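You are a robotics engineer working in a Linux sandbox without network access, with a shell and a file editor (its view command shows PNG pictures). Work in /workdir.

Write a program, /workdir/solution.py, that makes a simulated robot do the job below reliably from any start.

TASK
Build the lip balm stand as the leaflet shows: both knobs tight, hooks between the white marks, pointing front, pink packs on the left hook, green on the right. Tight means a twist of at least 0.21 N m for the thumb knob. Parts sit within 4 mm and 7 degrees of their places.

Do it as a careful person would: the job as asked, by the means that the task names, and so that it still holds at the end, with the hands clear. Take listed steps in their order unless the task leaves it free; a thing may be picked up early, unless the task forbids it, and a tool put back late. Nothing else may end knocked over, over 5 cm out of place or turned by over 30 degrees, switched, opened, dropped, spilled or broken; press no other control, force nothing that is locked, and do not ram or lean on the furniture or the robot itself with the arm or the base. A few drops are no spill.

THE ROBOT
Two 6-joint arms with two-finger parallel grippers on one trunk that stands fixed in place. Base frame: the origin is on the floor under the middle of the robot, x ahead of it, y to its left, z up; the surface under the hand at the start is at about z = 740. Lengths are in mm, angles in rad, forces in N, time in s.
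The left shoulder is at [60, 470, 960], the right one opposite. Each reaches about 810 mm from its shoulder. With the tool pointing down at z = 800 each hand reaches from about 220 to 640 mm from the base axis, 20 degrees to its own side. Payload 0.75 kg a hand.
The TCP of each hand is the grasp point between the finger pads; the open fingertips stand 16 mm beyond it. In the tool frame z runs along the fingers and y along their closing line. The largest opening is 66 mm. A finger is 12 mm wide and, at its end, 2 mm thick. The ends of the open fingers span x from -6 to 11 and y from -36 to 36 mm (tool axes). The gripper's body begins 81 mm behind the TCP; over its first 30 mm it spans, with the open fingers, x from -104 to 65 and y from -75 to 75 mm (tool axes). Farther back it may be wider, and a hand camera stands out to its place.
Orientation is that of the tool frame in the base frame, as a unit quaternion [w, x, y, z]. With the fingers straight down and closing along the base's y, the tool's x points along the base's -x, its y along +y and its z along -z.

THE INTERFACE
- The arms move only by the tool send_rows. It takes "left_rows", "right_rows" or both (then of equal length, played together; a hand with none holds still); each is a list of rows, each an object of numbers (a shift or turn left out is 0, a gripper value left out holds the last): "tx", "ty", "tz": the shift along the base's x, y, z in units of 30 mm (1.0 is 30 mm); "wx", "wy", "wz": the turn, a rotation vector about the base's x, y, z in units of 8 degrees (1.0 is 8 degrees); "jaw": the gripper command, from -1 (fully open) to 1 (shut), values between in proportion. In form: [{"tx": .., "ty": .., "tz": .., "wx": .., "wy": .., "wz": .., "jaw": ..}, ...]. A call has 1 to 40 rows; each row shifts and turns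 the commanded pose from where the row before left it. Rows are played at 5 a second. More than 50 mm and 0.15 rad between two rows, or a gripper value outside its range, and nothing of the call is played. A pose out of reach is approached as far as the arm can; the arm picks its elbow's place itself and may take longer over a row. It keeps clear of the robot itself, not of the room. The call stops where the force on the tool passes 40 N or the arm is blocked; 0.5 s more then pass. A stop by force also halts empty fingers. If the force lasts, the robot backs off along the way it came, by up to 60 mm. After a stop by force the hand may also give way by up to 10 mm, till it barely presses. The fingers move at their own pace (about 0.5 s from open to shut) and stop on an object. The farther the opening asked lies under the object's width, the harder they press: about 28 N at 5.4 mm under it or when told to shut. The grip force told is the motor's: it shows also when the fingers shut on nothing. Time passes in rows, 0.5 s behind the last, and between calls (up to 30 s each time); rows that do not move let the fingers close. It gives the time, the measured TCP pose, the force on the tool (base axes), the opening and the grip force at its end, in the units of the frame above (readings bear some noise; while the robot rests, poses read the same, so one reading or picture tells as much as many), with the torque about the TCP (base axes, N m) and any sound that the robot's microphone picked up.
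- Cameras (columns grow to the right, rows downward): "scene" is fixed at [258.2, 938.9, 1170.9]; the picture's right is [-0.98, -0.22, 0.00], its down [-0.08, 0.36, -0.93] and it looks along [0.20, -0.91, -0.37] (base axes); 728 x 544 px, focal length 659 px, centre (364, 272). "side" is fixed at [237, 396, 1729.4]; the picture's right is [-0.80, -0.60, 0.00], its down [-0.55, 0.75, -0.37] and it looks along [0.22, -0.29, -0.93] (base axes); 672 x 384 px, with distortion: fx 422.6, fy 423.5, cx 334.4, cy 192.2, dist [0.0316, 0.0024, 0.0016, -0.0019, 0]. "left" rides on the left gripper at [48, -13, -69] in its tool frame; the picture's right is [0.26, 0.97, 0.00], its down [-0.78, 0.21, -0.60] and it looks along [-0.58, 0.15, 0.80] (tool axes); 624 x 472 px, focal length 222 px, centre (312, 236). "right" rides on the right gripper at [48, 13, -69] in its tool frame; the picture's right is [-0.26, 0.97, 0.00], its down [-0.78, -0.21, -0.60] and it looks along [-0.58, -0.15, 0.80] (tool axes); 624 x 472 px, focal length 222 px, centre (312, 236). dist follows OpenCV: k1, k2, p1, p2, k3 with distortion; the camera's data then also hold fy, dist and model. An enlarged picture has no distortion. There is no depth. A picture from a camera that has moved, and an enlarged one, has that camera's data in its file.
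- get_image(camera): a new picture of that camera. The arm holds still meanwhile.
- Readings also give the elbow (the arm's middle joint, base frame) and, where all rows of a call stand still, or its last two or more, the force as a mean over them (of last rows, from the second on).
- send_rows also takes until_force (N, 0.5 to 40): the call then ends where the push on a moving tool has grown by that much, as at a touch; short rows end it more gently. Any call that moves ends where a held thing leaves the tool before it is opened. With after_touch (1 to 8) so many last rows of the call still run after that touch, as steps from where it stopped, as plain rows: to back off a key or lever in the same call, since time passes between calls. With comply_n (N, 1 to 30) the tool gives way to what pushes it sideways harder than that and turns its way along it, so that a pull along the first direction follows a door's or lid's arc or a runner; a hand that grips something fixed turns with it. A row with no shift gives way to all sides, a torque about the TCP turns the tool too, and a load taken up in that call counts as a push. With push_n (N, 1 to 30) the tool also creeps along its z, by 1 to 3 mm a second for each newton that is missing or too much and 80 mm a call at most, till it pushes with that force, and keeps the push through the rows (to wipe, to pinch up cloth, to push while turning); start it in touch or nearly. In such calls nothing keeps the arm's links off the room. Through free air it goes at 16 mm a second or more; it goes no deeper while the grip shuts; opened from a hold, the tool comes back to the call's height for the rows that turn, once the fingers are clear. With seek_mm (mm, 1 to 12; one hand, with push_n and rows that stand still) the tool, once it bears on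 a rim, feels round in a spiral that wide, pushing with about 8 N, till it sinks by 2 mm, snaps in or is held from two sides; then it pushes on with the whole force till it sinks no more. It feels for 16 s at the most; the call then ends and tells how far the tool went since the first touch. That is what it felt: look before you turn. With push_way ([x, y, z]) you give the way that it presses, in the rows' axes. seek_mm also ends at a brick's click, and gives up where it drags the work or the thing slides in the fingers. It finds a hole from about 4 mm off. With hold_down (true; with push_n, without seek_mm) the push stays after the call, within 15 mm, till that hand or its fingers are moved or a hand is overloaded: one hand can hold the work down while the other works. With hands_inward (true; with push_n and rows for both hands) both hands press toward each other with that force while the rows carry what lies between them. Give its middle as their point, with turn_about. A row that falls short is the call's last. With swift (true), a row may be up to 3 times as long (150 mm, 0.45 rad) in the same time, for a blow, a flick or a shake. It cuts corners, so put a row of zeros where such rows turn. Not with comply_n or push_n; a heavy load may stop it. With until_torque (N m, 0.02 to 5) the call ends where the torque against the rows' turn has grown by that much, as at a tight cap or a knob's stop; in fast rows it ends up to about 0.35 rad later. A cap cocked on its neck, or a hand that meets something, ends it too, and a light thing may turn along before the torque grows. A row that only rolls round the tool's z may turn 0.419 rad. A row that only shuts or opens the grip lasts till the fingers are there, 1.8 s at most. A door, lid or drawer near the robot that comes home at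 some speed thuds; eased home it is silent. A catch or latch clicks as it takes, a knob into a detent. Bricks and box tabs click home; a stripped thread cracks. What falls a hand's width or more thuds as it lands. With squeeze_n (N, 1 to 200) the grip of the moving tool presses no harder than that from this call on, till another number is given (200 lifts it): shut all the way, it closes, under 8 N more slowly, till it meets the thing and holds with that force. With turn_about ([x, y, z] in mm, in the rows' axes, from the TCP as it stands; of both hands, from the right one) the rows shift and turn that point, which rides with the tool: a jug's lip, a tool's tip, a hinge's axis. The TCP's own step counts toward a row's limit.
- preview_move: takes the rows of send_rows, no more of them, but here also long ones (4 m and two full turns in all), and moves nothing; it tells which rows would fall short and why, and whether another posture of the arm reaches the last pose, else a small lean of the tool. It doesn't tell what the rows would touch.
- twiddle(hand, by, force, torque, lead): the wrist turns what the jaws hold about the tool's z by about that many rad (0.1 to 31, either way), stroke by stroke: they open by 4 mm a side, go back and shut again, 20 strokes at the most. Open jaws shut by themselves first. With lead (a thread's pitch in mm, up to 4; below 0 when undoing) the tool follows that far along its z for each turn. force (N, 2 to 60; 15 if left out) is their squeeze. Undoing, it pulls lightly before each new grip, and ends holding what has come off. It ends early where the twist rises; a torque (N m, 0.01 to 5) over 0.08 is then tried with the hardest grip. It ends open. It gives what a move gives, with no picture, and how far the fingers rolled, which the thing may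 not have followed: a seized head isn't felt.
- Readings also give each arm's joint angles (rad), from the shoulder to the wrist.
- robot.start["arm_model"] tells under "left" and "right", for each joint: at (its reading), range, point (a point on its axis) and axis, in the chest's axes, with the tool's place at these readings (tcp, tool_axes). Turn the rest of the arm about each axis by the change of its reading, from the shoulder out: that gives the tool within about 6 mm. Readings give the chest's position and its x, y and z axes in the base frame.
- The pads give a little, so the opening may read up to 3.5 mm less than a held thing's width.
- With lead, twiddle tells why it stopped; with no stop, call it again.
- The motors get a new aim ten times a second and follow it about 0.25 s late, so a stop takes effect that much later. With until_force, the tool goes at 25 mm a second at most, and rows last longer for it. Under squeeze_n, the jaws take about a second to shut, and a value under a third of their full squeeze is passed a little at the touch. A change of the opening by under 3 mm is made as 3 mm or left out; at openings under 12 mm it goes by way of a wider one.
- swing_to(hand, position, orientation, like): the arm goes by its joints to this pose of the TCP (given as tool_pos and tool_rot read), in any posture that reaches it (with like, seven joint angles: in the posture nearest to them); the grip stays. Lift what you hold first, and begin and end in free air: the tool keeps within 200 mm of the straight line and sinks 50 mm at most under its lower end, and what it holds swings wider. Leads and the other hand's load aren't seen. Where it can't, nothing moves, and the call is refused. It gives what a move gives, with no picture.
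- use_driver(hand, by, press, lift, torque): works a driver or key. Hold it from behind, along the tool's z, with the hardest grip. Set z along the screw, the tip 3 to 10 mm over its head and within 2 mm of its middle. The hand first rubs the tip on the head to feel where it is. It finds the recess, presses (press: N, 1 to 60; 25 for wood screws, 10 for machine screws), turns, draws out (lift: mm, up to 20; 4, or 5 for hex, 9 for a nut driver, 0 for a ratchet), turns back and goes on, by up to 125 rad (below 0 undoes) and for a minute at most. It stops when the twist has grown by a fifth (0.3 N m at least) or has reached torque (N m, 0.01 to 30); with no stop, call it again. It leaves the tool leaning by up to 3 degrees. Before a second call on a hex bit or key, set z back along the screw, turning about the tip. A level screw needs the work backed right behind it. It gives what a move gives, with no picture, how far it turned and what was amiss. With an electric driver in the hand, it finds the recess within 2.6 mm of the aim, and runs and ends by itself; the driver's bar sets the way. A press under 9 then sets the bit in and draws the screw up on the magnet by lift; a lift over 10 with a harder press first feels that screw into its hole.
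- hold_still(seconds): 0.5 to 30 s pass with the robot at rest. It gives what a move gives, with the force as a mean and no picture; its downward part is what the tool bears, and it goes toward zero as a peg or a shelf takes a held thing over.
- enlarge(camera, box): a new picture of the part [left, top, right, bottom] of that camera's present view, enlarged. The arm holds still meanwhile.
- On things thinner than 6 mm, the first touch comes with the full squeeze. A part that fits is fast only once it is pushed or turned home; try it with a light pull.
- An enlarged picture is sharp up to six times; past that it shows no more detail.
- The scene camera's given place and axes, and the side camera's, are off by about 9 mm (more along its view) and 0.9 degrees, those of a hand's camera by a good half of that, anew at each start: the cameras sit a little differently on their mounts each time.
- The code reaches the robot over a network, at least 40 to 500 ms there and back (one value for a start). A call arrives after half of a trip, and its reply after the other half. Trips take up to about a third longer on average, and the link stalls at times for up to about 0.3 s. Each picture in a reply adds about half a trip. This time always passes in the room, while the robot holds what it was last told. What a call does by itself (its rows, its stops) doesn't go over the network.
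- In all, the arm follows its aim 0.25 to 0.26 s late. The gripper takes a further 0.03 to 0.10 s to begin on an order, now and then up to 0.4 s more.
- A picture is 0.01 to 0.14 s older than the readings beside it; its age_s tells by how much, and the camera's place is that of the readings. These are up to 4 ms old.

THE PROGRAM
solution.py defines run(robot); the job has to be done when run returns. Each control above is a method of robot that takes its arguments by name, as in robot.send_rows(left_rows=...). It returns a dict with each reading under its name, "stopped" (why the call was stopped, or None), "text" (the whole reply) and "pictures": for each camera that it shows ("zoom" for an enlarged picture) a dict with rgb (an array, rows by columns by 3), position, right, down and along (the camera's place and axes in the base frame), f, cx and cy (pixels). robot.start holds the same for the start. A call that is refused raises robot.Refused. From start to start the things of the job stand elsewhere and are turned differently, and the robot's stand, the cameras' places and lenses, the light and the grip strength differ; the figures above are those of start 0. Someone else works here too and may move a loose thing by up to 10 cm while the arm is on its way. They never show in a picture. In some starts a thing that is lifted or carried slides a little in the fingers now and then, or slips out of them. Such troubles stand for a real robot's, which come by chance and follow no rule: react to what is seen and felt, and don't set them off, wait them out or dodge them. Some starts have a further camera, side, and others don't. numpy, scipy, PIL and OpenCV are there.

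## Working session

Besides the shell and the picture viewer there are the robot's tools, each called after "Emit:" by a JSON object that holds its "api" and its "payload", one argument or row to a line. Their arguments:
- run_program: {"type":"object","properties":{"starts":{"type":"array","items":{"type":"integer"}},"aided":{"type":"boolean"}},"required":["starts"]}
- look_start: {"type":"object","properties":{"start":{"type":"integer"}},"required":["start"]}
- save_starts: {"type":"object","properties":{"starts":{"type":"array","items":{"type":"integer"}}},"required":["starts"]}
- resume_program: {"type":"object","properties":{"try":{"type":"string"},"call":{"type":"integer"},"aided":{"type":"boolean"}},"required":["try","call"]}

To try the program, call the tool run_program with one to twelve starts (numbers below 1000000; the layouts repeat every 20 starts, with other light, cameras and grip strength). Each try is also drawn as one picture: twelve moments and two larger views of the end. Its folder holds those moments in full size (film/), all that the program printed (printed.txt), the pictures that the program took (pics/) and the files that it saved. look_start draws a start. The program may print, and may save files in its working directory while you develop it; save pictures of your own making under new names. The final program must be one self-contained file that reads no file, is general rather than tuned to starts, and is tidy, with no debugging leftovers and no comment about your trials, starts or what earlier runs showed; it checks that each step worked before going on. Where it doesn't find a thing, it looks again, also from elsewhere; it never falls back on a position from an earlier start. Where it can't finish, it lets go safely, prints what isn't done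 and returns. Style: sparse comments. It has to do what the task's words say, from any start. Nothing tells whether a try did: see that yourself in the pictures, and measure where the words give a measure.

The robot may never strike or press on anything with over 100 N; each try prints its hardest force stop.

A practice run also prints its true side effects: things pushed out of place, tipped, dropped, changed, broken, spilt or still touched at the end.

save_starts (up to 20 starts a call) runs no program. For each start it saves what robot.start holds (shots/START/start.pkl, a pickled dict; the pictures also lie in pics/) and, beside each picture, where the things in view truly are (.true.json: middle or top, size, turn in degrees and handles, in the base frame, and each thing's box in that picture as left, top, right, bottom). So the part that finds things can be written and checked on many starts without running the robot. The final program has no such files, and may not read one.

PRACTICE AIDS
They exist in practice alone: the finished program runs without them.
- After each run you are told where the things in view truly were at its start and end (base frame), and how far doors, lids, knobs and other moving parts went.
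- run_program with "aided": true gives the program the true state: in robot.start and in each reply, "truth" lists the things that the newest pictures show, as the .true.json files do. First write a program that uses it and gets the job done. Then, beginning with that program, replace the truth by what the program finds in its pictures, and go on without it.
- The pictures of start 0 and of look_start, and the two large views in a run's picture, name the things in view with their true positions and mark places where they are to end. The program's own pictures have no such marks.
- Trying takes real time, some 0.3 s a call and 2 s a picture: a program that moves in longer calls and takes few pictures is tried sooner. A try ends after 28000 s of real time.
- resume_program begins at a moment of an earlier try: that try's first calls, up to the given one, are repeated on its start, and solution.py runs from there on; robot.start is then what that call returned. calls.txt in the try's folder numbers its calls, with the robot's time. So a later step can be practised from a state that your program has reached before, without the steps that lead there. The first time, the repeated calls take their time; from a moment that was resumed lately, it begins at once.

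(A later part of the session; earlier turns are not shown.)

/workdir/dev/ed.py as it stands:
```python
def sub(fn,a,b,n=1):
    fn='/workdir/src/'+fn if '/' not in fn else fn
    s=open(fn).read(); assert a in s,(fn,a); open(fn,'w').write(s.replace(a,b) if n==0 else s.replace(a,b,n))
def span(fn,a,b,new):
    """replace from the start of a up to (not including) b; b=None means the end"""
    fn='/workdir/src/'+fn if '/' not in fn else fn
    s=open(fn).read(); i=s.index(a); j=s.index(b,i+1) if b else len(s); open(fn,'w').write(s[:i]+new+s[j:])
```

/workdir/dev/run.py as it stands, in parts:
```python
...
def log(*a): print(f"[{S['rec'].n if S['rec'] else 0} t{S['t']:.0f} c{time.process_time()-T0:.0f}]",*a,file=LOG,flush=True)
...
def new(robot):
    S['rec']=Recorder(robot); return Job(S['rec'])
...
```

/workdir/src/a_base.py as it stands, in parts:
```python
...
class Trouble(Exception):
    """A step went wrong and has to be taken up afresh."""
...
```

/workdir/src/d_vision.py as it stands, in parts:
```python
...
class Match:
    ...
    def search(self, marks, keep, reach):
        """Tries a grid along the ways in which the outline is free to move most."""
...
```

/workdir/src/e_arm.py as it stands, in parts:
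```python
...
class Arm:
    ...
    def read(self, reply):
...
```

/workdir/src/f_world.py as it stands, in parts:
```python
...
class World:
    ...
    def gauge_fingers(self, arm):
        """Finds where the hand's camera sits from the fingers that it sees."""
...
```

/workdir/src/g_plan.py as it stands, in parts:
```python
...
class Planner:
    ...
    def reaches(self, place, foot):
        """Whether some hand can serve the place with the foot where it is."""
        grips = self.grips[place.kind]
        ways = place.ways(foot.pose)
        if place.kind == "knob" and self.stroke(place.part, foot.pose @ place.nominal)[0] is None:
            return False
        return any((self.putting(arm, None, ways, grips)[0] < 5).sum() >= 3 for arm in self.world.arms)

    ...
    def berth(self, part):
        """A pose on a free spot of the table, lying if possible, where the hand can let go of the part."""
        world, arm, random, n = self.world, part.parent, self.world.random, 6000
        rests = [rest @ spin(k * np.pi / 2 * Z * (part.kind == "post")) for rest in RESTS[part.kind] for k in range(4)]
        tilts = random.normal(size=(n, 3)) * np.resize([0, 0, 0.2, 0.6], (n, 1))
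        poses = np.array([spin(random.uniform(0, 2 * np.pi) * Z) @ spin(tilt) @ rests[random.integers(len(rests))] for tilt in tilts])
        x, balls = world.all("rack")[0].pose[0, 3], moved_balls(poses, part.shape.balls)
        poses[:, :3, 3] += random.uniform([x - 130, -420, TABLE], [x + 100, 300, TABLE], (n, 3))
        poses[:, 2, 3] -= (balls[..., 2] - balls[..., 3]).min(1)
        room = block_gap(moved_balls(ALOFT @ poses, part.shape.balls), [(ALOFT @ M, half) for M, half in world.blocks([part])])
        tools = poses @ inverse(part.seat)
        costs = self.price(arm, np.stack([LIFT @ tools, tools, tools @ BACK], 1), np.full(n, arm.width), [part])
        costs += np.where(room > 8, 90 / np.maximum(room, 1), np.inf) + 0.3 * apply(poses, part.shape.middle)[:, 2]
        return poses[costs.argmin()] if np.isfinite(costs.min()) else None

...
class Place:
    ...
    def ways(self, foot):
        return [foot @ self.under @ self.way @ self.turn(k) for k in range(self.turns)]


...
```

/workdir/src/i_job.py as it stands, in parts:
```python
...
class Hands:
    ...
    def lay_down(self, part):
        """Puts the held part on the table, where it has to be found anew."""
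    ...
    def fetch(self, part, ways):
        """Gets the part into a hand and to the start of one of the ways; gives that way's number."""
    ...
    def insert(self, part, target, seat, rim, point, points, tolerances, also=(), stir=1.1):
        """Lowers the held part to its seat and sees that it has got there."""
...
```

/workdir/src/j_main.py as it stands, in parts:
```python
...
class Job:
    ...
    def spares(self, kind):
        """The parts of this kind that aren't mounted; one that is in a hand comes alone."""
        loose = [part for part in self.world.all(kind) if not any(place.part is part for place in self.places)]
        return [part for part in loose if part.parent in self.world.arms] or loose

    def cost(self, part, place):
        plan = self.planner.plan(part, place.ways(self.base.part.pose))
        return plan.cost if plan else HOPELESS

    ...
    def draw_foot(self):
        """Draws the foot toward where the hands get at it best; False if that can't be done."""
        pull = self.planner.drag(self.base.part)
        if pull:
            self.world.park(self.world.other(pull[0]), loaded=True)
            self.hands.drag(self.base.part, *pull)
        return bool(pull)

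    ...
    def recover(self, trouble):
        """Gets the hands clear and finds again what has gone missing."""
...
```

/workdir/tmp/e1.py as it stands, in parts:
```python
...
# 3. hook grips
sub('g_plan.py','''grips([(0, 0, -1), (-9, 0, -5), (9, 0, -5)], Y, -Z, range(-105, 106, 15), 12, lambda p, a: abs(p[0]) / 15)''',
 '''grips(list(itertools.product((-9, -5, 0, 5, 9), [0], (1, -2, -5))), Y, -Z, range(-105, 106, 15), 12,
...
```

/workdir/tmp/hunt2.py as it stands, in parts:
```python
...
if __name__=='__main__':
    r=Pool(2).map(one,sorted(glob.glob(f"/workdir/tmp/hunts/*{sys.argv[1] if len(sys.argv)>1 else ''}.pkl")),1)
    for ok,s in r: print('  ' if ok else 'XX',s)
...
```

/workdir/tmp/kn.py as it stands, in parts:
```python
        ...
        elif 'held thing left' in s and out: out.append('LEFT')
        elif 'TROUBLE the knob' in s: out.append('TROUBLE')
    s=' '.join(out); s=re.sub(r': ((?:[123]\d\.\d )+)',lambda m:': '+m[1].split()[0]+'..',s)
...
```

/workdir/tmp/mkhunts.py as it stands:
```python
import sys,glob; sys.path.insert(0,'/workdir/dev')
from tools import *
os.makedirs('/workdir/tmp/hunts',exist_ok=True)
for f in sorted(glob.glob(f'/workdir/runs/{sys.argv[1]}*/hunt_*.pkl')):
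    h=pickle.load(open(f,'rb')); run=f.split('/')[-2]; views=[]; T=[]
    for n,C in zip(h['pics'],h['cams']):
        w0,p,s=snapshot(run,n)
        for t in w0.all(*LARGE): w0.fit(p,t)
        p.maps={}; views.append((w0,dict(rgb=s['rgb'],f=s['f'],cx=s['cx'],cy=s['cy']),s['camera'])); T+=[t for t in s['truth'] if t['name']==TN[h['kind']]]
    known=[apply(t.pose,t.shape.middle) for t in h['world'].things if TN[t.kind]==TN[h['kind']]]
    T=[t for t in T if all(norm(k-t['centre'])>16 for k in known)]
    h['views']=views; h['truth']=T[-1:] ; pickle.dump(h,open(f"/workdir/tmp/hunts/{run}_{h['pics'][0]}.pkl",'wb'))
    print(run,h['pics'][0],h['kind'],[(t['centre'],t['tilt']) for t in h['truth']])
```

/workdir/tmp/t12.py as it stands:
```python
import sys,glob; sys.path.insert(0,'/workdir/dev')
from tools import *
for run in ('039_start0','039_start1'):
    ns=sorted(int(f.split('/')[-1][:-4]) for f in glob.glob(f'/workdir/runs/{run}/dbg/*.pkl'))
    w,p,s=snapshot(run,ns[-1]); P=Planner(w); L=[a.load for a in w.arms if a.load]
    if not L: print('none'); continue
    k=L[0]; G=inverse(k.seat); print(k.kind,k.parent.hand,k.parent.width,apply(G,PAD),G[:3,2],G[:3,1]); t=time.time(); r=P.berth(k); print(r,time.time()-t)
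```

```bash
cd /workdir && export OMP_NUM_THREADS=1 && python3 - <<'E'
import sys; sys.path.insert(0,'dev')
from ed import *
sub('g_plan.py','''(part.kind == "post")) for rest''','''(part.kind in ("post", "knob"))) for rest''')
E
python3 tmp/t12.py; cat > tmp/sol_drop.py <<'E'
import sys; sys.path.insert(0,'/workdir/dev')
from run import *
@guarded
def run(robot):
    j=new(robot); w=j.world; n=int(os.getcwd().split('start')[1])
    for arm in w.arms: w.gauge_fingers(arm)
    j.recover(Trouble())
    order=[[('knob','travel'),('hook','lift'),('post','travel'),('green','lift')],[('bar','travel'),('pink','lift'),('knob','lift'),('hook','travel')],[('post','lift'),('green','travel'),('hook','lift'),('knob','travel')]][n%3]
    for kind,when in order:
        place=next(p for p in j.places if p.kind==kind); ways=place.ways(j.base.part.pose)
        if not j.planner.reaches(place,j.base.part): j.draw_foot(); ways=place.ways(j.base.part.pose)
        part=min(j.spares(kind),key=lambda p:j.cost(p,place)+100*(kind in('hook',*PACKS) and not p.parent)); S['drop']=(kind,when); trouble=None; got=False
        log('CASE',kind,when)
        for attempt in range(6):
            try:
                if trouble: j.recover(trouble)
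                trouble=None
                if got: break
                j.hands.fetch(part,ways); log('GOT',kind); got=True
                j.hands.lay_down(part); raise Trouble('laid')
            except Trouble as t:
                trouble=t
                if "be found" in str(t): log('GAVEUP',t); return
        else: log('GAVEUP',trouble)
E
cp tmp/sol_drop.py solution.py
```

```text
knob left 30.4 [ 0.11 -0.    9.81] [-1.  0.  0.] [-0. -1.  0.]
[[ -0.     1.    -0.04 416.51]
 [ -0.     0.04   1.    62.71]
 [  1.     0.     0.   755.6 ]
 [  0.     0.     0.     1.  ]] 0.3249821662902832
none
```

Emit:
{"api": "run_program", "payload": {
  "starts": [22,23,25,26,27,32,33,34],
  "aided": true
}}

```text
start 22: the program ran to its end; ended at 1097 s after 487 calls; force stops 0; side effects: none; picture: runs/042_start22/film.png
truly, at the start (base frame, mm): stand foot middle [543.0, 202.0, 764.0], turned -96.0 degrees; square post middle [526.0, 368.0, 748.0], turned -92.0 degrees; square post middle [518.0, 431.0, 748.0], turned -100.0 degrees; cross bar middle [375.0, 187.0, 750.0], turned 62.0 degrees; display hook middle [552.0, -26.0, 787.0], turned -98.0 degrees; lip balm pack middle [355.0, 2.0, 801.0], turned -98.0 degrees; lip balm pack middle [407.0, -90.0, 801.0], turned -98.0 degrees; display hook middle [540.0, -109.0, 787.0], turned -98.0 degrees; lip balm pack middle [343.0, -81.0, 801.0], turned -98.0 degrees; lip balm pack middle [419.0, -7.0, 801.0], turned -98.0 degrees; thumb knob middle [307.0, 337.0, 750.0], turned -135.0 degrees; thumb knob middle [373.0, 366.0, 750.0], turned 81.0 degrees; lotion pump middle [473.0, 534.0, 815.0], turned 0.0 degrees; lotion pump middle [398.0, 534.0, 815.0], turned 0.0 degrees; lotion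 pump middle [548.0, 534.0, 815.0], turned 0.0 degrees; pump rack middle [473.0, 540.0, 785.0], turned -90.0 degrees
truly, at the end (base frame, mm): stand foot middle [543.0, 202.0, 764.0], turned -96.0 degrees; square post middle [526.0, 368.0, 748.0], turned -92.0 degrees; square post middle [518.0, 431.0, 748.0], turned -100.0 degrees; cross bar middle [575.0, 198.0, 798.0], turned 83.0 degrees; display hook middle [378.0, 238.0, 748.0], turned 174.0 degrees; lip balm pack middle [365.0, 153.0, 749.0], turned 169.0 degrees; lip balm pack middle [413.0, -90.0, 801.0], turned -99.0 degrees; display hook middle [544.0, -110.0, 787.0], turned -99.0 degrees; lip balm pack middle [350.0, -80.0, 801.0], turned -99.0 degrees; lip balm pack middle [427.0, -7.0, 801.0], turned -99.0 degrees; thumb knob middle [393.0, 279.0, 750.0], turned -172.0 degrees; thumb knob middle [373.0, 366.0, 750.0], turned 81.0 degrees; parts block middle [475.0, -57.0, 768.0], turned -99.0 degrees; stand leaflet middle [756.0, 261.0, 873.0], turned -89.0 degrees; teal t-shirt middle [475.0, -429.0, 763.0], its own corners (two of the hem, then the upper outer ends) [[398.0, -478.0, 742.0], [484.0, -509.0, 755.0], [557.0, -493.0, 751.0], [407.0, -346.0, 741.0]], the middle of its top edge [586.0, -423.0, 754.0], 24% lying open; lotion pump middle [398.0, 534.0, 815.0], turned 0.0 degrees

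start 23: the program ran to its end; ended at 926 s after 498 calls; force stops 0; side effects: none; picture: runs/042_start23/film.png
truly, at the start (base frame, mm): stand foot middle [468.0, 99.0, 764.0], turned -86.0 degrees; square post middle [470.0, 267.0, 748.0], turned -87.0 degrees; square post middle [431.0, 354.0, 748.0], turned -77.0 degrees; cross bar middle [295.0, 93.0, 750.0], turned -72.0 degrees; display hook middle [543.0, -118.0, 787.0], turned -89.0 degrees; lip balm pack middle [344.0, -122.0, 801.0], turned -89.0 degrees; lip balm pack middle [410.0, -204.0, 801.0], turned -89.0 degrees; display hook middle [544.0, -202.0, 787.0], turned -89.0 degrees; lip balm pack middle [345.0, -206.0, 801.0], turned -89.0 degrees; lip balm pack middle [409.0, -120.0, 801.0], turned -89.0 degrees; thumb knob middle [317.0, 244.0, 750.0], turned -8.0 degrees; thumb knob middle [269.0, 395.0, 750.0], turned 10.0 degrees; parts block middle [466.0, -161.0, 768.0], turned -89.0 degrees; lotion pump middle [348.0, 434.0, 815.0], turned 0.0 degrees; lotion pump middle [423.0, 434.0, 815.0], turned 0.0 degrees; lotion pump middle [498.0, 434.0, 815.0], turned 0.0 degrees
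truly, at the end (base frame, mm): stand foot middle [468.0, 99.0, 764.0], turned -86.0 degrees; square post middle [361.0, 55.0, 748.0], turned -173.0 degrees; square post middle [431.0, 354.0, 748.0], turned -77.0 degrees; cross bar middle [295.0, 93.0, 750.0], turned -72.0 degrees; display hook middle [542.0, -115.0, 787.0], turned -88.0 degrees; lip balm pack middle [344.0, -122.0, 801.0], turned -88.0 degrees; lip balm pack middle [412.0, -204.0, 801.0], turned -88.0 degrees; display hook middle [429.0, 284.0, 745.0], turned 142.0 degrees; lip balm pack middle [365.0, -367.0, 749.0], turned -49.0 degrees; lip balm pack middle [408.0, -120.0, 801.0], turned -88.0 degrees; thumb knob middle [598.0, 79.0, 754.0], turned 47.0 degrees; thumb knob middle [269.0, 395.0, 750.0], turned 10.0 degrees; teal t-shirt middle [425.0, -529.0, 763.0], its own corners (two of the hem, then the upper outer ends) [[348.0, -578.0, 742.0], [434.0, -609.0, 755.0], [507.0, -593.0, 751.0], [357.0, -446.0, 741.0]], the middle of its top edge [536.0, -523.0, 754.0], 24% lying open; lotion pump middle [423.0, 434.0, 815.0], turned 0.0 degrees; lotion pump middle [498.0, 434.0, 815.0], turned 0.0 degrees; lotion pump middle [348.0, 434.0, 815.0], turned 0.0 degrees

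start 25: the program ran to its end; ended at 1098 s after 565 calls; force stops 0; side effects: none; picture: runs/042_start25/film.png
truly, at the start (base frame, mm): stand foot middle [539.0, 146.0, 764.0], turned -94.0 degrees; square post middle [520.0, 315.0, 748.0], turned -90.0 degrees; square post middle [498.0, 400.0, 748.0], turned -84.0 degrees; cross bar middle [359.0, 164.0, 750.0], turned -121.0 degrees; display hook middle [601.0, -86.0, 787.0], turned -106.0 degrees; lip balm pack middle [410.0, -32.0, 801.0], turned -106.0 degrees; lip balm pack middle [449.0, -131.0, 801.0], turned -106.0 degrees; display hook middle [578.0, -167.0, 787.0], turned -106.0 degrees; lip balm pack middle [387.0, -113.0, 801.0], turned -106.0 degrees; lip balm pack middle [472.0, -50.0, 801.0], turned -106.0 degrees; thumb knob middle [346.0, 316.0, 750.0], turned -61.0 degrees; thumb knob middle [345.0, 410.0, 750.0], turned 153.0 degrees; folded teal t-shirt middle [464.0, -818.0, 791.0], turned -90.0 degrees; folded teal t-shirt middle [464.0, -824.0, 770.0], turned -89.0 degrees; lotion pump middle [398.0, 484.0, 815.0], turned 0.0 degrees; folded teal t-shirt middle [469.0, -819.0, 750.0], turned -91.0 degrees
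truly, at the end (base frame, mm): stand foot middle [539.0, 146.0, 764.0], turned -94.0 degrees; square post middle [520.0, 315.0, 748.0], turned -90.0 degrees; square post middle [498.0, 400.0, 748.0], turned -84.0 degrees; cross bar middle [570.0, 145.0, 798.0], turned 86.0 degrees; display hook middle [592.0, -84.0, 787.0], turned -98.0 degrees; lip balm pack middle [353.0, 103.0, 749.0], turned 60.0 degrees; lip balm pack middle [450.0, -149.0, 801.0], turned -98.0 degrees; display hook middle [416.0, 216.0, 748.0], turned 87.0 degrees; lip balm pack middle [386.0, -139.0, 801.0], turned -98.0 degrees; lip balm pack middle [462.0, -65.0, 801.0], turned -98.0 degrees; thumb knob middle [356.0, 235.0, 751.0], turned -100.0 degrees; thumb knob middle [345.0, 410.0, 750.0], turned 153.0 degrees; teal t-shirt middle [475.0, -479.0, 763.0], its own corners (two of the hem, then the upper outer ends) [[398.0, -528.0, 742.0], [484.0, -559.0, 755.0], [557.0, -543.0, 751.0], [407.0, -396.0, 741.0]], the middle of its top edge [586.0, -473.0, 754.0], 24% lying open; lotion pump middle [473.0, 484.0, 815.0], turned 0.0 degrees; lotion pump middle [398.0, 484.0, 815.0], turned 0.0 degrees; lotion pump middle [548.0, 484.0, 815.0], turned 0.0 degrees

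start 26: the program ran to its end; ended at 926 s after 454 calls; force stops 0; side effects: none; picture: runs/042_start26/film.png
truly, at the start (base frame, mm): stand foot middle [482.0, 104.0, 764.0], turned -105.0 degrees; square post middle [452.0, 276.0, 748.0], turned -94.0 degrees; square post middle [461.0, 353.0, 748.0], turned -103.0 degrees; cross bar middle [281.0, 53.0, 750.0], turned -86.0 degrees; display hook middle [564.0, -96.0, 787.0], turned -77.0 degrees; lip balm pack middle [370.0, -141.0, 801.0], turned -77.0 degrees; lip balm pack middle [452.0, -208.0, 801.0], turned -77.0 degrees; display hook middle [583.0, -178.0, 787.0], turned -77.0 degrees; lip balm pack middle [389.0, -223.0, 801.0], turned -77.0 degrees; lip balm pack middle [433.0, -126.0, 801.0], turned -77.0 degrees; thumb knob middle [298.0, 279.0, 750.0], turned 96.0 degrees; thumb knob middle [306.0, 341.0, 750.0], turned 94.0 degrees; parts block middle [498.0, -155.0, 768.0], turned -77.0 degrees; lotion pump middle [348.0, 434.0, 815.0], turned 0.0 degrees; lotion pump middle [423.0, 434.0, 815.0], turned 0.0 degrees; lotion pump middle [498.0, 434.0, 815.0], turned 0.0 degrees
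truly, at the end (base frame, mm): stand foot middle [482.0, 104.0, 764.0], turned -105.0 degrees; square post middle [356.0, 212.0, 748.0], turned -16.0 degrees; square post middle [461.0, 353.0, 748.0], turned -103.0 degrees; cross bar middle [281.0, 53.0, 750.0], turned -86.0 degrees; display hook middle [562.0, -94.0, 787.0], turned -76.0 degrees; lip balm pack middle [371.0, -143.0, 801.0], turned -76.0 degrees; lip balm pack middle [454.0, -208.0, 801.0], turned -76.0 degrees; display hook middle [338.0, -1.0, 745.0], turned -21.0 degrees; lip balm pack middle [392.0, 255.0, 753.0], turned -16.0 degrees; lip balm pack middle [433.0, -127.0, 801.0], turned -76.0 degrees; thumb knob middle [295.0, 256.0, 755.0], turned -179.0 degrees; thumb knob middle [306.0, 341.0, 750.0], turned 94.0 degrees; lotion pump middle [348.0, 434.0, 815.0], turned 0.0 degrees; lotion pump middle [423.0, 434.0, 815.0], turned 0.0 degrees; lotion pump middle [498.0, 434.0, 815.0], turned 0.0 degrees; pump rack middle [423.0, 440.0, 785.0], turned -90.0 degrees

start 27: the program ran to its end; ended at 726 s after 378 calls; force stops 0; side effects: none; picture: runs/042_start27/film.png
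truly, at the start (base frame, mm): stand foot middle [548.0, 169.0, 764.0], turned -92.0 degrees; square post middle [520.0, 315.0, 748.0], turned -90.0 degrees; square post middle [495.0, 390.0, 748.0], turned -96.0 degrees; cross bar middle [350.0, 153.0, 750.0], turned -58.0 degrees; display hook middle [556.0, -22.0, 787.0], turned -94.0 degrees; lip balm pack middle [358.0, -10.0, 801.0], turned -94.0 degrees; lip balm pack middle [418.0, -98.0, 801.0], turned -94.0 degrees; display hook middle [551.0, -106.0, 787.0], turned -94.0 degrees; lip balm pack middle [353.0, -94.0, 801.0], turned -94.0 degrees; lip balm pack middle [423.0, -14.0, 801.0], turned -94.0 degrees; thumb knob middle [337.0, 292.0, 750.0], turned 111.0 degrees; thumb knob middle [316.0, 417.0, 750.0], turned 104.0 degrees; lotion pump middle [398.0, 484.0, 815.0], turned 0.0 degrees; lotion pump middle [473.0, 484.0, 815.0], turned 0.0 degrees; parts block middle [477.0, -59.0, 768.0], turned -94.0 degrees; lotion pump middle [548.0, 484.0, 815.0], turned 0.0 degrees
truly, at the end (base frame, mm): stand foot middle [553.0, 139.0, 764.0], turned -93.0 degrees; square post middle [401.0, 283.0, 748.0], turned -89.0 degrees; square post middle [495.0, 390.0, 748.0], turned -96.0 degrees; cross bar middle [349.0, 153.0, 750.0], turned -58.0 degrees; display hook middle [432.0, 178.0, 748.0], turned -103.0 degrees; lip balm pack middle [363.0, -10.0, 801.0], turned -95.0 degrees; lip balm pack middle [421.0, -98.0, 801.0], turned -95.0 degrees; display hook middle [553.0, -109.0, 787.0], turned -95.0 degrees; lip balm pack middle [356.0, -93.0, 801.0], turned -95.0 degrees; lip balm pack middle [445.0, 92.0, 756.0], turned 169.0 degrees; thumb knob middle [392.0, 242.0, 756.0], turned 48.0 degrees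; thumb knob middle [316.0, 417.0, 750.0], turned 104.0 degrees; parts block middle [480.0, -61.0, 768.0], turned -95.0 degrees; lotion pump middle [398.0, 484.0, 815.0], turned 0.0 degrees; lotion pump middle [473.0, 484.0, 815.0], turned 0.0 degrees; lotion pump middle [548.0, 484.0, 815.0], turned 0.0 degrees

start 32: the program ran to its end; ended at 718 s after 322 calls; force stops 0; side effects: none; picture: runs/042_start32/film.png
truly, at the start (base frame, mm): stand foot middle [489.0, -2.0, 764.0], turned -97.0 degrees; square post middle [544.0, 166.0, 748.0], turned -98.0 degrees; square post middle [495.0, 253.0, 748.0], turned -93.0 degrees; cross bar middle [372.0, 13.0, 750.0], turned -90.0 degrees; display hook middle [532.0, -207.0, 787.0], turned -85.0 degrees; lip balm pack middle [334.0, -224.0, 801.0], turned -85.0 degrees; lip balm pack middle [406.0, -302.0, 801.0], turned -85.0 degrees; display hook middle [539.0, -291.0, 787.0], turned -85.0 degrees; lip balm pack middle [341.0, -308.0, 801.0], turned -85.0 degrees; lip balm pack middle [398.0, -219.0, 801.0], turned -85.0 degrees; thumb knob middle [308.0, 173.0, 750.0], turned 162.0 degrees; thumb knob middle [335.0, 277.0, 750.0], turned -90.0 degrees; parts block middle [459.0, -256.0, 768.0], turned -85.0 degrees; lotion pump middle [398.0, 334.0, 815.0], turned 0.0 degrees; lotion pump middle [473.0, 334.0, 815.0], turned 0.0 degrees; lotion pump middle [548.0, 334.0, 815.0], turned 0.0 degrees
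truly, at the end (base frame, mm): stand foot middle [489.0, -2.0, 764.0], turned -97.0 degrees; square post middle [493.0, 194.0, 748.0], turned -95.0 degrees; square post middle [495.0, 253.0, 748.0], turned -93.0 degrees; cross bar middle [372.0, 13.0, 750.0], turned -90.0 degrees; display hook middle [402.0, -156.0, 748.0], turned -162.0 degrees; lip balm pack middle [336.0, -225.0, 801.0], turned -84.0 degrees; lip balm pack middle [409.0, -302.0, 801.0], turned -84.0 degrees; display hook middle [540.0, -289.0, 787.0], turned -84.0 degrees; lip balm pack middle [518.0, -346.0, 754.0], turned 122.0 degrees; lip balm pack middle [400.0, -218.0, 801.0], turned -84.0 degrees; thumb knob middle [357.0, 169.0, 750.0], turned 60.0 degrees; thumb knob middle [335.0, 277.0, 750.0], turned -90.0 degrees; parts block middle [459.0, -255.0, 768.0], turned -84.0 degrees; lotion pump middle [398.0, 334.0, 815.0], turned 0.0 degrees; lotion pump middle [473.0, 334.0, 815.0], turned 0.0 degrees

start 33: the program ran to its end; ended at 814 s after 383 calls; force stops 0; side effects: none; picture: runs/042_start33/film.png
truly, at the start (base frame, mm): stand foot middle [481.0, 138.0, 764.0], turned -90.0 degrees; square post middle [525.0, 284.0, 748.0], turned -88.0 degrees; square post middle [522.0, 413.0, 748.0], turned -101.0 degrees; cross bar middle [329.0, 123.0, 750.0], turned 94.0 degrees; display hook middle [526.0, -94.0, 787.0], turned -104.0 degrees; lip balm pack middle [333.0, -46.0, 801.0], turned -104.0 degrees; lip balm pack middle [376.0, -143.0, 801.0], turned -104.0 degrees; display hook middle [505.0, -175.0, 787.0], turned -104.0 degrees; lip balm pack middle [313.0, -127.0, 801.0], turned -104.0 degrees; lip balm pack middle [396.0, -61.0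, 801.0], turned -104.0 degrees; thumb knob middle [371.0, 328.0, 750.0], turned -58.0 degrees; thumb knob middle [322.0, 397.0, 750.0], turned -138.0 degrees; parts block middle [441.0, -116.0, 768.0], turned -104.0 degrees; lotion pump middle [398.0, 484.0, 815.0], turned 0.0 degrees; lotion pump middle [473.0, 484.0, 815.0], turned 0.0 degrees; lotion pump middle [548.0, 484.0, 815.0], turned 0.0 degrees
truly, at the end (base frame, mm): stand foot middle [481.0, 138.0, 764.0], turned -90.0 degrees; square post middle [362.0, 119.0, 748.0], turned 5.0 degrees; square post middle [522.0, 413.0, 748.0], turned -101.0 degrees; cross bar middle [329.0, 123.0, 750.0], turned 94.0 degrees; display hook middle [528.0, -93.0, 787.0], turned -104.0 degrees; lip balm pack middle [335.0, -47.0, 801.0], turned -104.0 degrees; lip balm pack middle [379.0, -144.0, 801.0], turned -104.0 degrees; display hook middle [352.0, 290.0, 748.0], turned 104.0 degrees; lip balm pack middle [315.0, -129.0, 801.0], turned -104.0 degrees; lip balm pack middle [573.0, 35.0, 767.0], turned 104.0 degrees; thumb knob middle [810.0, 463.0, 750.0], turned 143.0 degrees; thumb knob middle [322.0, 397.0, 750.0], turned -138.0 degrees; parts block middle [443.0, -116.0, 768.0], turned -104.0 degrees; stand leaflet middle [757.0, 184.0, 873.0], turned -91.0 degrees; teal t-shirt middle [475.0, -479.0, 763.0], its own corners (two of the hem, then the upper outer ends) [[398.0, -528.0, 742.0], [484.0, -559.0, 755.0], [557.0, -543.0, 751.0], [407.0, -396.0, 741.0]], the middle of its top edge [586.0, -473.0, 754.0], 24% lying open; lotion pump middle [548.0, 484.0, 815.0], turned 0.0 degrees

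start 34: the program ran to its end; ended at 281 s after 178 calls; force stops 0; side effects: none; picture: runs/042_start34/film.png
truly, at the start (base frame, mm): stand foot middle [491.0, 103.0, 764.0], turned -84.0 degrees; square post middle [463.0, 277.0, 748.0], turned -91.0 degrees; square post middle [477.0, 346.0, 748.0], turned -104.0 degrees; cross bar middle [353.0, 131.0, 750.0], turned -97.0 degrees; display hook middle [531.0, -97.0, 787.0], turned -86.0 degrees; lip balm pack middle [332.0, -111.0, 801.0], turned -86.0 degrees; lip balm pack middle [403.0, -190.0, 801.0], turned -86.0 degrees; display hook middle [537.0, -181.0, 787.0], turned -86.0 degrees; lip balm pack middle [338.0, -195.0, 801.0], turned -86.0 degrees; lip balm pack middle [397.0, -107.0, 801.0], turned -86.0 degrees; thumb knob middle [291.0, 214.0, 750.0], turned 115.0 degrees; thumb knob middle [278.0, 294.0, 750.0], turned 74.0 degrees; lotion pump middle [348.0, 434.0, 815.0], turned 0.0 degrees; lotion pump middle [423.0, 434.0, 815.0], turned 0.0 degrees; parts block middle [457.0, -145.0, 768.0], turned -86.0 degrees; lotion pump middle [498.0, 434.0, 815.0], turned 0.0 degrees
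truly, at the end (base frame, mm): stand foot middle [491.0, 103.0, 764.0], turned -84.0 degrees; square post middle [463.0, 277.0, 748.0], turned -91.0 degrees; square post middle [477.0, 346.0, 748.0], turned -104.0 degrees; cross bar middle [522.0, 103.0, 798.0], turned 96.0 degrees; display hook middle [531.0, -97.0, 787.0], turned -86.0 degrees; lip balm pack middle [332.0, -111.0, 801.0], turned -86.0 degrees; lip balm pack middle [403.0, -190.0, 801.0], turned -86.0 degrees; display hook middle [537.0, -181.0, 787.0], turned -86.0 degrees; lip balm pack middle [338.0, -195.0, 801.0], turned -86.0 degrees; lip balm pack middle [397.0, -107.0, 801.0], turned -86.0 degrees; thumb knob middle [291.0, 214.0, 750.0], turned 115.0 degrees; thumb knob middle [278.0, 294.0, 750.0], turned 74.0 degrees; lotion pump middle [423.0, 434.0, 815.0], turned 0.0 degrees; lotion pump middle [348.0, 434.0, 815.0], turned 0.0 degrees; lotion pump middle [498.0, 434.0, 815.0], turned 0.0 degrees; pump rack middle [423.0, 440.0, 785.0], turned -90.0 degrees
```

```bash
cd /workdir; for d in runs/042*; do echo "== $d"; grep -h "CASE\|TROUBLE\|GOT\|GAVEUP\|PROBE.*None\|Error\|FOUND\|STOP" $d/log.txt | awk '/CASE/{f=1} f' | sed -E 's/^\[([0-9]+) [^]]*\] //; s/TROUBLE the [a-z ]* has slipped out.*/slip/; s/TROUBLE laid.*/laid/; s/PROBE ([a-z]*) on None (True|False)/P\2/; s/FOUND ([a-z]*) .*\] .* \[/F[/; s/TROUBLE the //; s/ +/ /g' | cut -c1-70 | tr '\n' ';' | sed 's/CASE/\n /g'; echo; done
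```

```text
== runs/042_start22

  bar travel;slip;F[-313.6 220.1 -15.9];cross bar isn't where it should be | survey < grasp < fetch;F[-412.1 236. -32.2];cross bar can't be got at | fetch;STOP send_rows None body; short by 6.0 mm and 0.017 rad) right joints ;right arm was stopped on its way | travel < circle_round < hunt < take;F[-323.7 41.5 -44.1];cross bar isn't where it should be | survey < grasp < fetch;F[-328.8 497.8 -57.9];GAVEUP the cross bar can't be got at;
  pink lift;slip;PTrue [0.71 1.93 1.05];GOT pink;laid;PTrue [-0.34 0.21 1.61];
  knob lift;slip;PTrue [-1.3 -0.03 0.33];GOT knob;laid;F[-1.8 2.2 0.5];
  hook travel;slip;PTrue [0.72 2.21 0.41];GOT hook;laid;F[-4.1 1.3 -2.3];
== runs/042_start23

  post lift;slip;PTrue [-1.12 4.83 -1.79];GOT post;laid;F[ 1. 6.3 -0.1];
  green travel;slip;PTrue [1.51 7.47 3.93];GOT green;laid;PTrue [ 2.31 7.33 -0.26];
  hook lift;slip;PTrue [ 4. 9.31 -0.52];GOT hook;STOP send_rows stopped in row 10 (left hand): the force on the tool ch;laid;PTrue [-3.61 6.98 -4.68];
  knob travel;slip;F[ 2.3 6.7 -3.5];thumb knob can't be got at | fetch;F[ 8.2 6.3 -0.3];thumb knob can't be got at | fetch;F[ 0.1 8.4 -1.7];thumb knob can't be got at | fetch;F[ 1.9 8.3 -2.7];thumb knob can't be got at | fetch;F[ 2.7 7.4 -2.1];GAVEUP the thumb knob can't be got at;
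== runs/042_start25

  bar travel;slip;F[-306.7 -76.6 -27.3];cross bar isn't where it should be | survey < grasp < fetch;F[-316.8 -244.8 -47.6];cross bar isn't where it should be | survey < grasp < fetch;F[188.5 -33.9 -40. ];cross bar can't be got at | fetch;F[-323.2 194.1 -47.6];cross bar isn't where it should be | survey < grasp < fetch;F[-317. 151.9 -42.8];GAVEUP the cross bar isn't where it should be;
  pink lift;slip;PTrue [ 0.19 -0.95 0.59];GOT pink;laid;PTrue [ 0.25 -0.37 0.93];
  knob lift;slip;PTrue [-1.33 0.37 -0.56];GOT knob;laid;F[-1.5 -1.5 -0.5];
  hook travel;hook sticks | lift < fetch;PTrue [-0.52 -1.04 -0.53];slip;PTrue [-1.76 -0.87 -0.35];GOT hook;laid;F[-1.1 -1.7 2.2];
== runs/042_start26

  post lift;STOP send_rows stopped in row 8 (left hand): the held thing left the t;slip;PTrue [-0.17 0.72 0.24];slip;PTrue [ 2.94 -0.39 -1.59];GOT post;laid;F[ 1.3 -0.9 0. ];
  green travel;slip;PTrue [ 0.87 -0.07 0.83];GOT green;laid;PTrue [-0.85 0.96 -0.88];
  hook lift;slip;PTrue [ 3.03 -0.29 -0.93];GOT hook;laid;F[ 2.2 1.6 -3. ];
  knob travel;slip;PTrue [ 1.9 -0.29 0.7 ];GOT knob;STOP send_rows stopped in row 12 (left hand): the force on the tool ch;laid;STOP send_rows None 14] right_elbow: [11.9, -205.1, 1104.9] left joint;left arm was stopped on its way | travel < circle_round < hunt < take_;PTrue [ 0.79 0.93 -1.09];
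== runs/042_start27

  knob travel;slip;F[ 0.7 1.6 -0.5];GOT knob;laid;PTrue [ 0.13 1.43 -1.5 ];
  hook lift;slip;PTrue [2.97 3.11 0.41];GOT hook;laid;F[ 0.7 1. -3.5];
  post travel;slip;GOT post;laid;F[-1.3 2. -0. ];
  green lift;slip;PTrue [0.94 2.09 0.11];GOT green;laid;PTrue [0.09 1.65 0.03];
== runs/042_start32

  post lift;slip;PTrue [ 5.98 2.35 -1.92];GOT post;laid;F[8. 7.1 0. ];
  green travel;slip;PTrue [9.45 6.46 0.05];GOT green;laid;PTrue [11.17 8.17 1.1 ];
  hook lift;slip;PTrue [ 9.91 7.86 -2.12];GOT hook;STOP send_rows stopped in row 10 (right hand): the force on the tool c;laid;PTrue [11.01 6.88 -1.37];
  knob travel;slip;PTrue [11.87 3.31 -3.91];thumb knob can't be got at | fetch;F[8.3 8.6 0.5];thumb knob can't be got at | fetch;F[8.6 8.9 0.5];GOT knob;laid;F[12.4 8.4 0.5];
== runs/042_start33

  knob travel;slip;F[ 1.3 7.3 -6.4];thumb knob can't be got at | fetch;F[-2.3 8.7 0.5];thumb knob can't be got at | fetch;F[-0.8 7.5 0.5];thumb knob can't be got at | fetch;F[ 0.3 8.1 -1.3];thumb knob can't be got at | fetch;F[0.1 8.1 0.5];GAVEUP the thumb knob can't be got at;
  hook lift;slip;PTrue [ 3.69 5. -1.41];GOT hook;laid;F[-0.5 7.1 -5.3];
  post travel;slip;GOT post;laid;F[-0.5 4.6 -0.1];
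  green lift;slip;PTrue [1.79 3.85 1.44];GOT green;laid;PTrue [ 0.79 5.92 -0.43];
== runs/042_start34

  bar travel;slip;GAVEUP the cross bar can't be found;
```

```bash
cd /workdir && export OMP_NUM_THREADS=1 && python3 - <<'E'
import glob,re
for f in sorted(glob.glob('runs/0[2-4]*/talk.txt')):
    for blk in open(f).read().split('## '):
        m=re.search(r'(left|right) hand out of reach.*',blk)
        if m:
            h=m.group(1); g=lambda k:re.search(h+'_'+k+r': (\[.*\])',blk).group(1)
            print(f.split('/')[1],blk.split()[0],h,g('tool_pos'),g('joint angles'),g('elbow'),re.search(r'\(row \d+: ([^;]*);',m.group(0)).group(1)[:40])
E
rm -rf tmp/hunts_old; mv tmp/hunts tmp/hunts_old; python3 tmp/mkhunts.py 042 > tmp/hunts.txt; cat tmp/hunts.txt | grep "bar\|knob\|post" | cut -c5-70 | paste - - 
```

```text
020_start13 214 left [510.6, 240.9, 984.8] [0.473, 0.534, 0.0, 1.049, -0.005, 1.55, 1.635] [241.1, 377.0, 1187.9] the arm can't take that pose from this p
024_start7 808 left [526.7, 245.4, 986.0] [0.105, 0.815, 0.0, 0.97, 1.122, 1.813, 3.046] [318.0, 443.0, 1121.9] joint 6 at its end (1 is at the shoulder
024_start7 809 left [526.1, 247.2, 978.9] [0.103, 0.836, 0.0, 0.958, 1.117, 1.829, 3.056] [320.9, 443.2, 1117.0] joint 6 at its end (1 is at the shoulder
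024_start7 810 left [523.8, 242.2, 967.0] [0.115, 0.862, 0.0, 0.955, 1.115, 1.833, 3.061] [325.1, 440.0, 1110.2] joint 6 at its end (1 is at the shoulder
024_start7 816 left [523.4, 241.7, 966.9] [0.117, 0.871, 0.0, 0.942, 1.117, 1.843, 3.063] [325.9, 438.9, 1107.9] joint 6 at its end (1 is at the shoulder
024_start7 817 left [523.2, 242.1, 967.2] [0.117, 0.88, 0.0, 0.927, 1.121, 1.857, 3.067] [327.2, 439.2, 1105.0] joint 6 at its end (1 is at the shoulder
024_start7 818 left [522.7, 242.3, 967.2] [0.117, 0.881, 0.0, 0.925, 1.121, 1.861, 3.063] [328.1, 439.1, 1105.1] joint 6 at its end (1 is at the shoulder
032_start21 770 left [176.2, 464.7, 987.0] [1.194, -1.068, 0.0, 2.644, -0.562, 1.658, -1.225] [-26.1, 687.9, 1156.9] the arm would meet the robot's body
041_start6 150 left [208.3, 258.4, 910.9] [1.688, -0.178, 0.0, 2.815, -1.525, 1.038, -1.129] [59.0, 464.9, 1266.0] the arm would meet the robot's body
042_start22 208 right [-39.8, 183.9, 996.3] [1.988, 0.838, 0.0, 0.953, -1.368, 1.087, -1.625] [-46.0, -229.9, 1116.0] the arm would meet the robot's body
042_start26 440 left [62.4, 353.2, 961.6] [2.69, -0.271, 0.0, 2.62, -0.569, 1.752, 0.405] [80.0, 480.1, 1265.1] the arm would meet the robot's body
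start22 100 bar [([575.0, 198.0, 798.0], 0)]	start22 126 bar [([575.0, 198.0, 798.0], 0)]
start22 213 knob [([309.0, 335.0, 750.0], 0)]	start22 60 bar [([575.0, 198.0, 798.0], 0)]
start23 117 knob [([598.0, 79.0, 754.0], 42)]	start23 45 post [([470.0, 267.0, 748.0], 90)]
start25 151 bar [([570.0, 145.0, 798.0], 0)]	start25 226 knob [([295.0, 325.0, 751.0], 180)]
start25 63 bar [([570.0, 145.0, 798.0], 0)]	start25 95 bar [([570.0, 145.0, 798.0], 0)]
start26 141 knob [([527.0, 161.0, 761.0], 180)]	start26 164 knob [([295.0, 256.0, 755.0], 86)]
start26 62 post [([456.0, 276.0, 748.0], 90)]	start26 75 post [([456.0, 275.0, 748.0], 90)]
start27 66 knob [([409.0, 97.0, 751.0], 180)]	start27 88 knob [([392.0, 242.0, 756.0], 86)]
start32 114 knob [([625.0, 84.0, 750.0], 0)]	start32 46 post [([545.0, 167.0, 748.0], 90)]
start33 51 knob [([810.0, 463.0, 750.0], 0)]	start34 55 bar [([522.0, 103.0, 798.0], 0)]
```

```bash
cd /workdir && export OMP_NUM_THREADS=1 && python3 - <<'E'
import glob,re,numpy as np
Q=[];P=[]
for f in sorted(glob.glob('runs/03[678]*/talk.txt')):
    t=open(f).read()
    Q+=[eval(x) for x in re.findall(r'_joint angles: (\[.*\])',t)]; P+=[eval(x) for x in re.findall(r'_tool_pos: (\[.*\])',t)]
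Q=np.unique(np.array(Q).round(1),axis=0);P=np.array(P); print(len(Q),np.percentile(Q[:,3],[50,90,97,99,99.7,100]),np.percentile(P[:,0],[0,.1,1,5]))
E
sed -i 's/tmp\/hunts\/\*/tmp\/hunts\/*/' tmp/hunt2.py; python3 tmp/hunt2.py; python3 tmp/hunt2.py start34_55
```

```text
3297 [1.2 2.  2.3 2.4 2.6 2.8] [ 98.6    117.6337 211.837  265.5   ]
XX start22_100 bar   tilt   0 z798 t5+5 q0.16#6e414n1187 q0.15#3e487n1238 q0.15#7e428n1084
XX start22_126 bar   tilt   0 z798 t5+5 q0.12#10e383n1402 q0.11#7e367n1379 q0.11#13e379n1397
   start22_193 pink  tilt   6 z801 t4+4 q0.66#0e2n728 q0.66#5e2n728 q0.66#11e2n729
   start22_203 pink  tilt  90 z749 t5+4 q0.63#0e1n846 q0.63#4e1n845 q0.63#6e1n848
   start22_213 knob  tilt   0 z750 t4+3 q0.65#6e1n408 q0.65#9e1n408 q0.65#10e1n406
   start22_230 hook  tilt 180 z751 t4+3 q0.55#0e2n636 q0.55#11e2n632 q0.46#13e98n162
XX start22_60  bar   tilt   0 z798 t5+6 q0.21#10e125n1420 q0.20#6e105n1433 q0.19#11e106n1430
   start23_107 hook  tilt   9 z745 t4+4 q0.58#9e7n554 q0.57#0e7n552 q0.55#8e7n538
   start23_117 knob  tilt  42 z754 t4+3 q0.35#8e10n312 q0.33#5e10n323 q0.33#4e7n332
   start23_45  post  tilt  90 z748 t4+5 q0.71#7e5n1166 q0.71#8e6n1169 q0.71#6e6n1170
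   start23_68  green tilt  90 z759 t4+4 q0.53#7e8n586 q0.53#0e8n587 q0.53#9e8n589
   start23_82  green tilt  90 z749 t5+4 q0.74#2e7n648 q0.74#9e7n648 q0.74#8e7n648
   start23_91  hook  tilt 180 z767 t4+3 q0.53#2e9n670 q0.47#8e9n668 q0.47#0e9n672
XX start25_151 bar   tilt   0 z798 t5+6 q0.20#7e123n1318 q0.18#0e133n1355 q0.18#5e126n1337
   start25_201 pink  tilt   6 z801 t5+4 q0.61#11e1n676 q0.61#0e1n678 q0.61#8e1n678
   start25_216 pink  tilt  90 z749 t4+4 q0.62#4e1n822 q0.62#2e1n822 q0.62#9e1n822
   start25_226 knob  tilt 180 z751 t4+3 q0.53#9e2n441 q0.52#12e2n440 q0.42#8e4n397
   start25_240 hook  tilt   2 z787 t4+3 q0.46#4e2n596 q0.44#10e2n597 q0.43#7e2n588
   start25_250 hook  tilt  90 z756 t4+3 q0.48#0e1n638 q0.48#1e1n637 q0.40#8e1n646
XX start25_63  bar   tilt   0 z798 t4+6 q0.21#13e116n1384 q0.20#11e115n1538 q0.20#7e121n1373
XX start25_95  bar   tilt   0 z798 t5+6 q0.13#12e329n1363 q0.13#8e331n1302 q0.12#13e325n1319
   start26_107 green tilt  90 z753 t5+4 q0.70#1e2n764 q0.70#4e1n764 q0.70#5e1n764
   start26_116 hook  tilt   9 z761 t4+4 q0.55#0e3n635 q0.53#2e3n635 q0.49#7e3n591
   start26_141 knob  tilt 180 z761 t4+3 q0.47#5e3n348 q0.44#7e3n342 q0.40#10e3n348
   start26_164 knob  tilt  86 z755 t4+2 q0.64#6e2n425 q0.61#12e3n426 q0.61#5e2n426
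   start26_62  post  tilt  90 z748 t4+5 q0.63#6e1n1142 q0.63#8e1n1143 q0.62#12e1n1143
   start26_75  post  tilt  90 z748 t4+5 q0.73#4e2n1188 q0.73#0e2n1187 q0.72#1e2n1188
   start26_96  green tilt  90 z766 t4+4 q0.53#11e1n758 q0.52#5e1n756 q0.52#8e1n751
   start27_127 green tilt   6 z801 t5+4 q0.74#12e2n730 q0.74#7e2n730 q0.74#4e2n730
   start27_142 green tilt  85 z756 t5+4 q0.71#7e2n810 q0.71#8e2n810 q0.71#5e2n809
XX start27_66  knob  tilt 180 z751 t5+2 q0.26#13e363n339 q0.25#6e367n332 q0.24#2e366n335
   start27_88  knob  tilt  86 z756 t5+2 q0.50#11e1n368 q0.50#10e2n370 q0.50#8e1n370
   start27_97  hook  tilt  35 z778 t4+4 q0.56#12e4n660 q0.56#0e4n662 q0.55#2e4n662
XX start32_103 hook  tilt  90 z748 t4+3 q0.57#0e13n589 q0.57#6e13n584 q0.56#5e13n589
XX start32_114 knob  tilt   0 z750 t5+2 q0.44#12e14n394 q0.44#11e14n395 q0.43#13e14n398
   start32_46  post  tilt  90 z748 t4+4 q0.70#6e6n999 q0.69#3e6n996 q0.69#2e6n998
   start32_74  green tilt   0 z798 t4+4 q0.74#5e11n748 q0.74#10e11n748 q0.74#13e11n749
XX start32_84  green tilt  86 z754 t5+3 q0.76#4e14n779 q0.76#9e14n779 q0.76#7e14n779
XX start32_93  hook  tilt   8 z796 t4+3 q0.62#2e14n656 q0.61#1e14n655 q0.61#0e14n658
   start33_106 hook  tilt  35 z778 t4+4 q0.61#0e6n623 q0.61#1e6n628 q0.56#3e6n605
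   start33_141 green tilt  71 z779 t4+4 q0.79#12e5n851 q0.79#10e5n851 q0.79#2e5n851
   start33_155 green tilt  67 z767 t5+4 q0.73#9e6n813 q0.73#6e6n813 q0.73#7e6n814
XX start33_51  knob  tilt   0 z750 t4+2 q0.32#8e293n230 q0.32#1e295n228 q0.31#3e298n231
XX start34_55  bar   tilt   0 z798 t4+5 q0.21#4e102n1272 q0.20#10e104n1256 q0.20#3e106n1222
31 of 44
XX start34_55  bar   tilt   0 z798 t5+5 q0.21#4e102n1272 q0.20#10e104n1256 q0.20#3e106n1222
0 of 1
```

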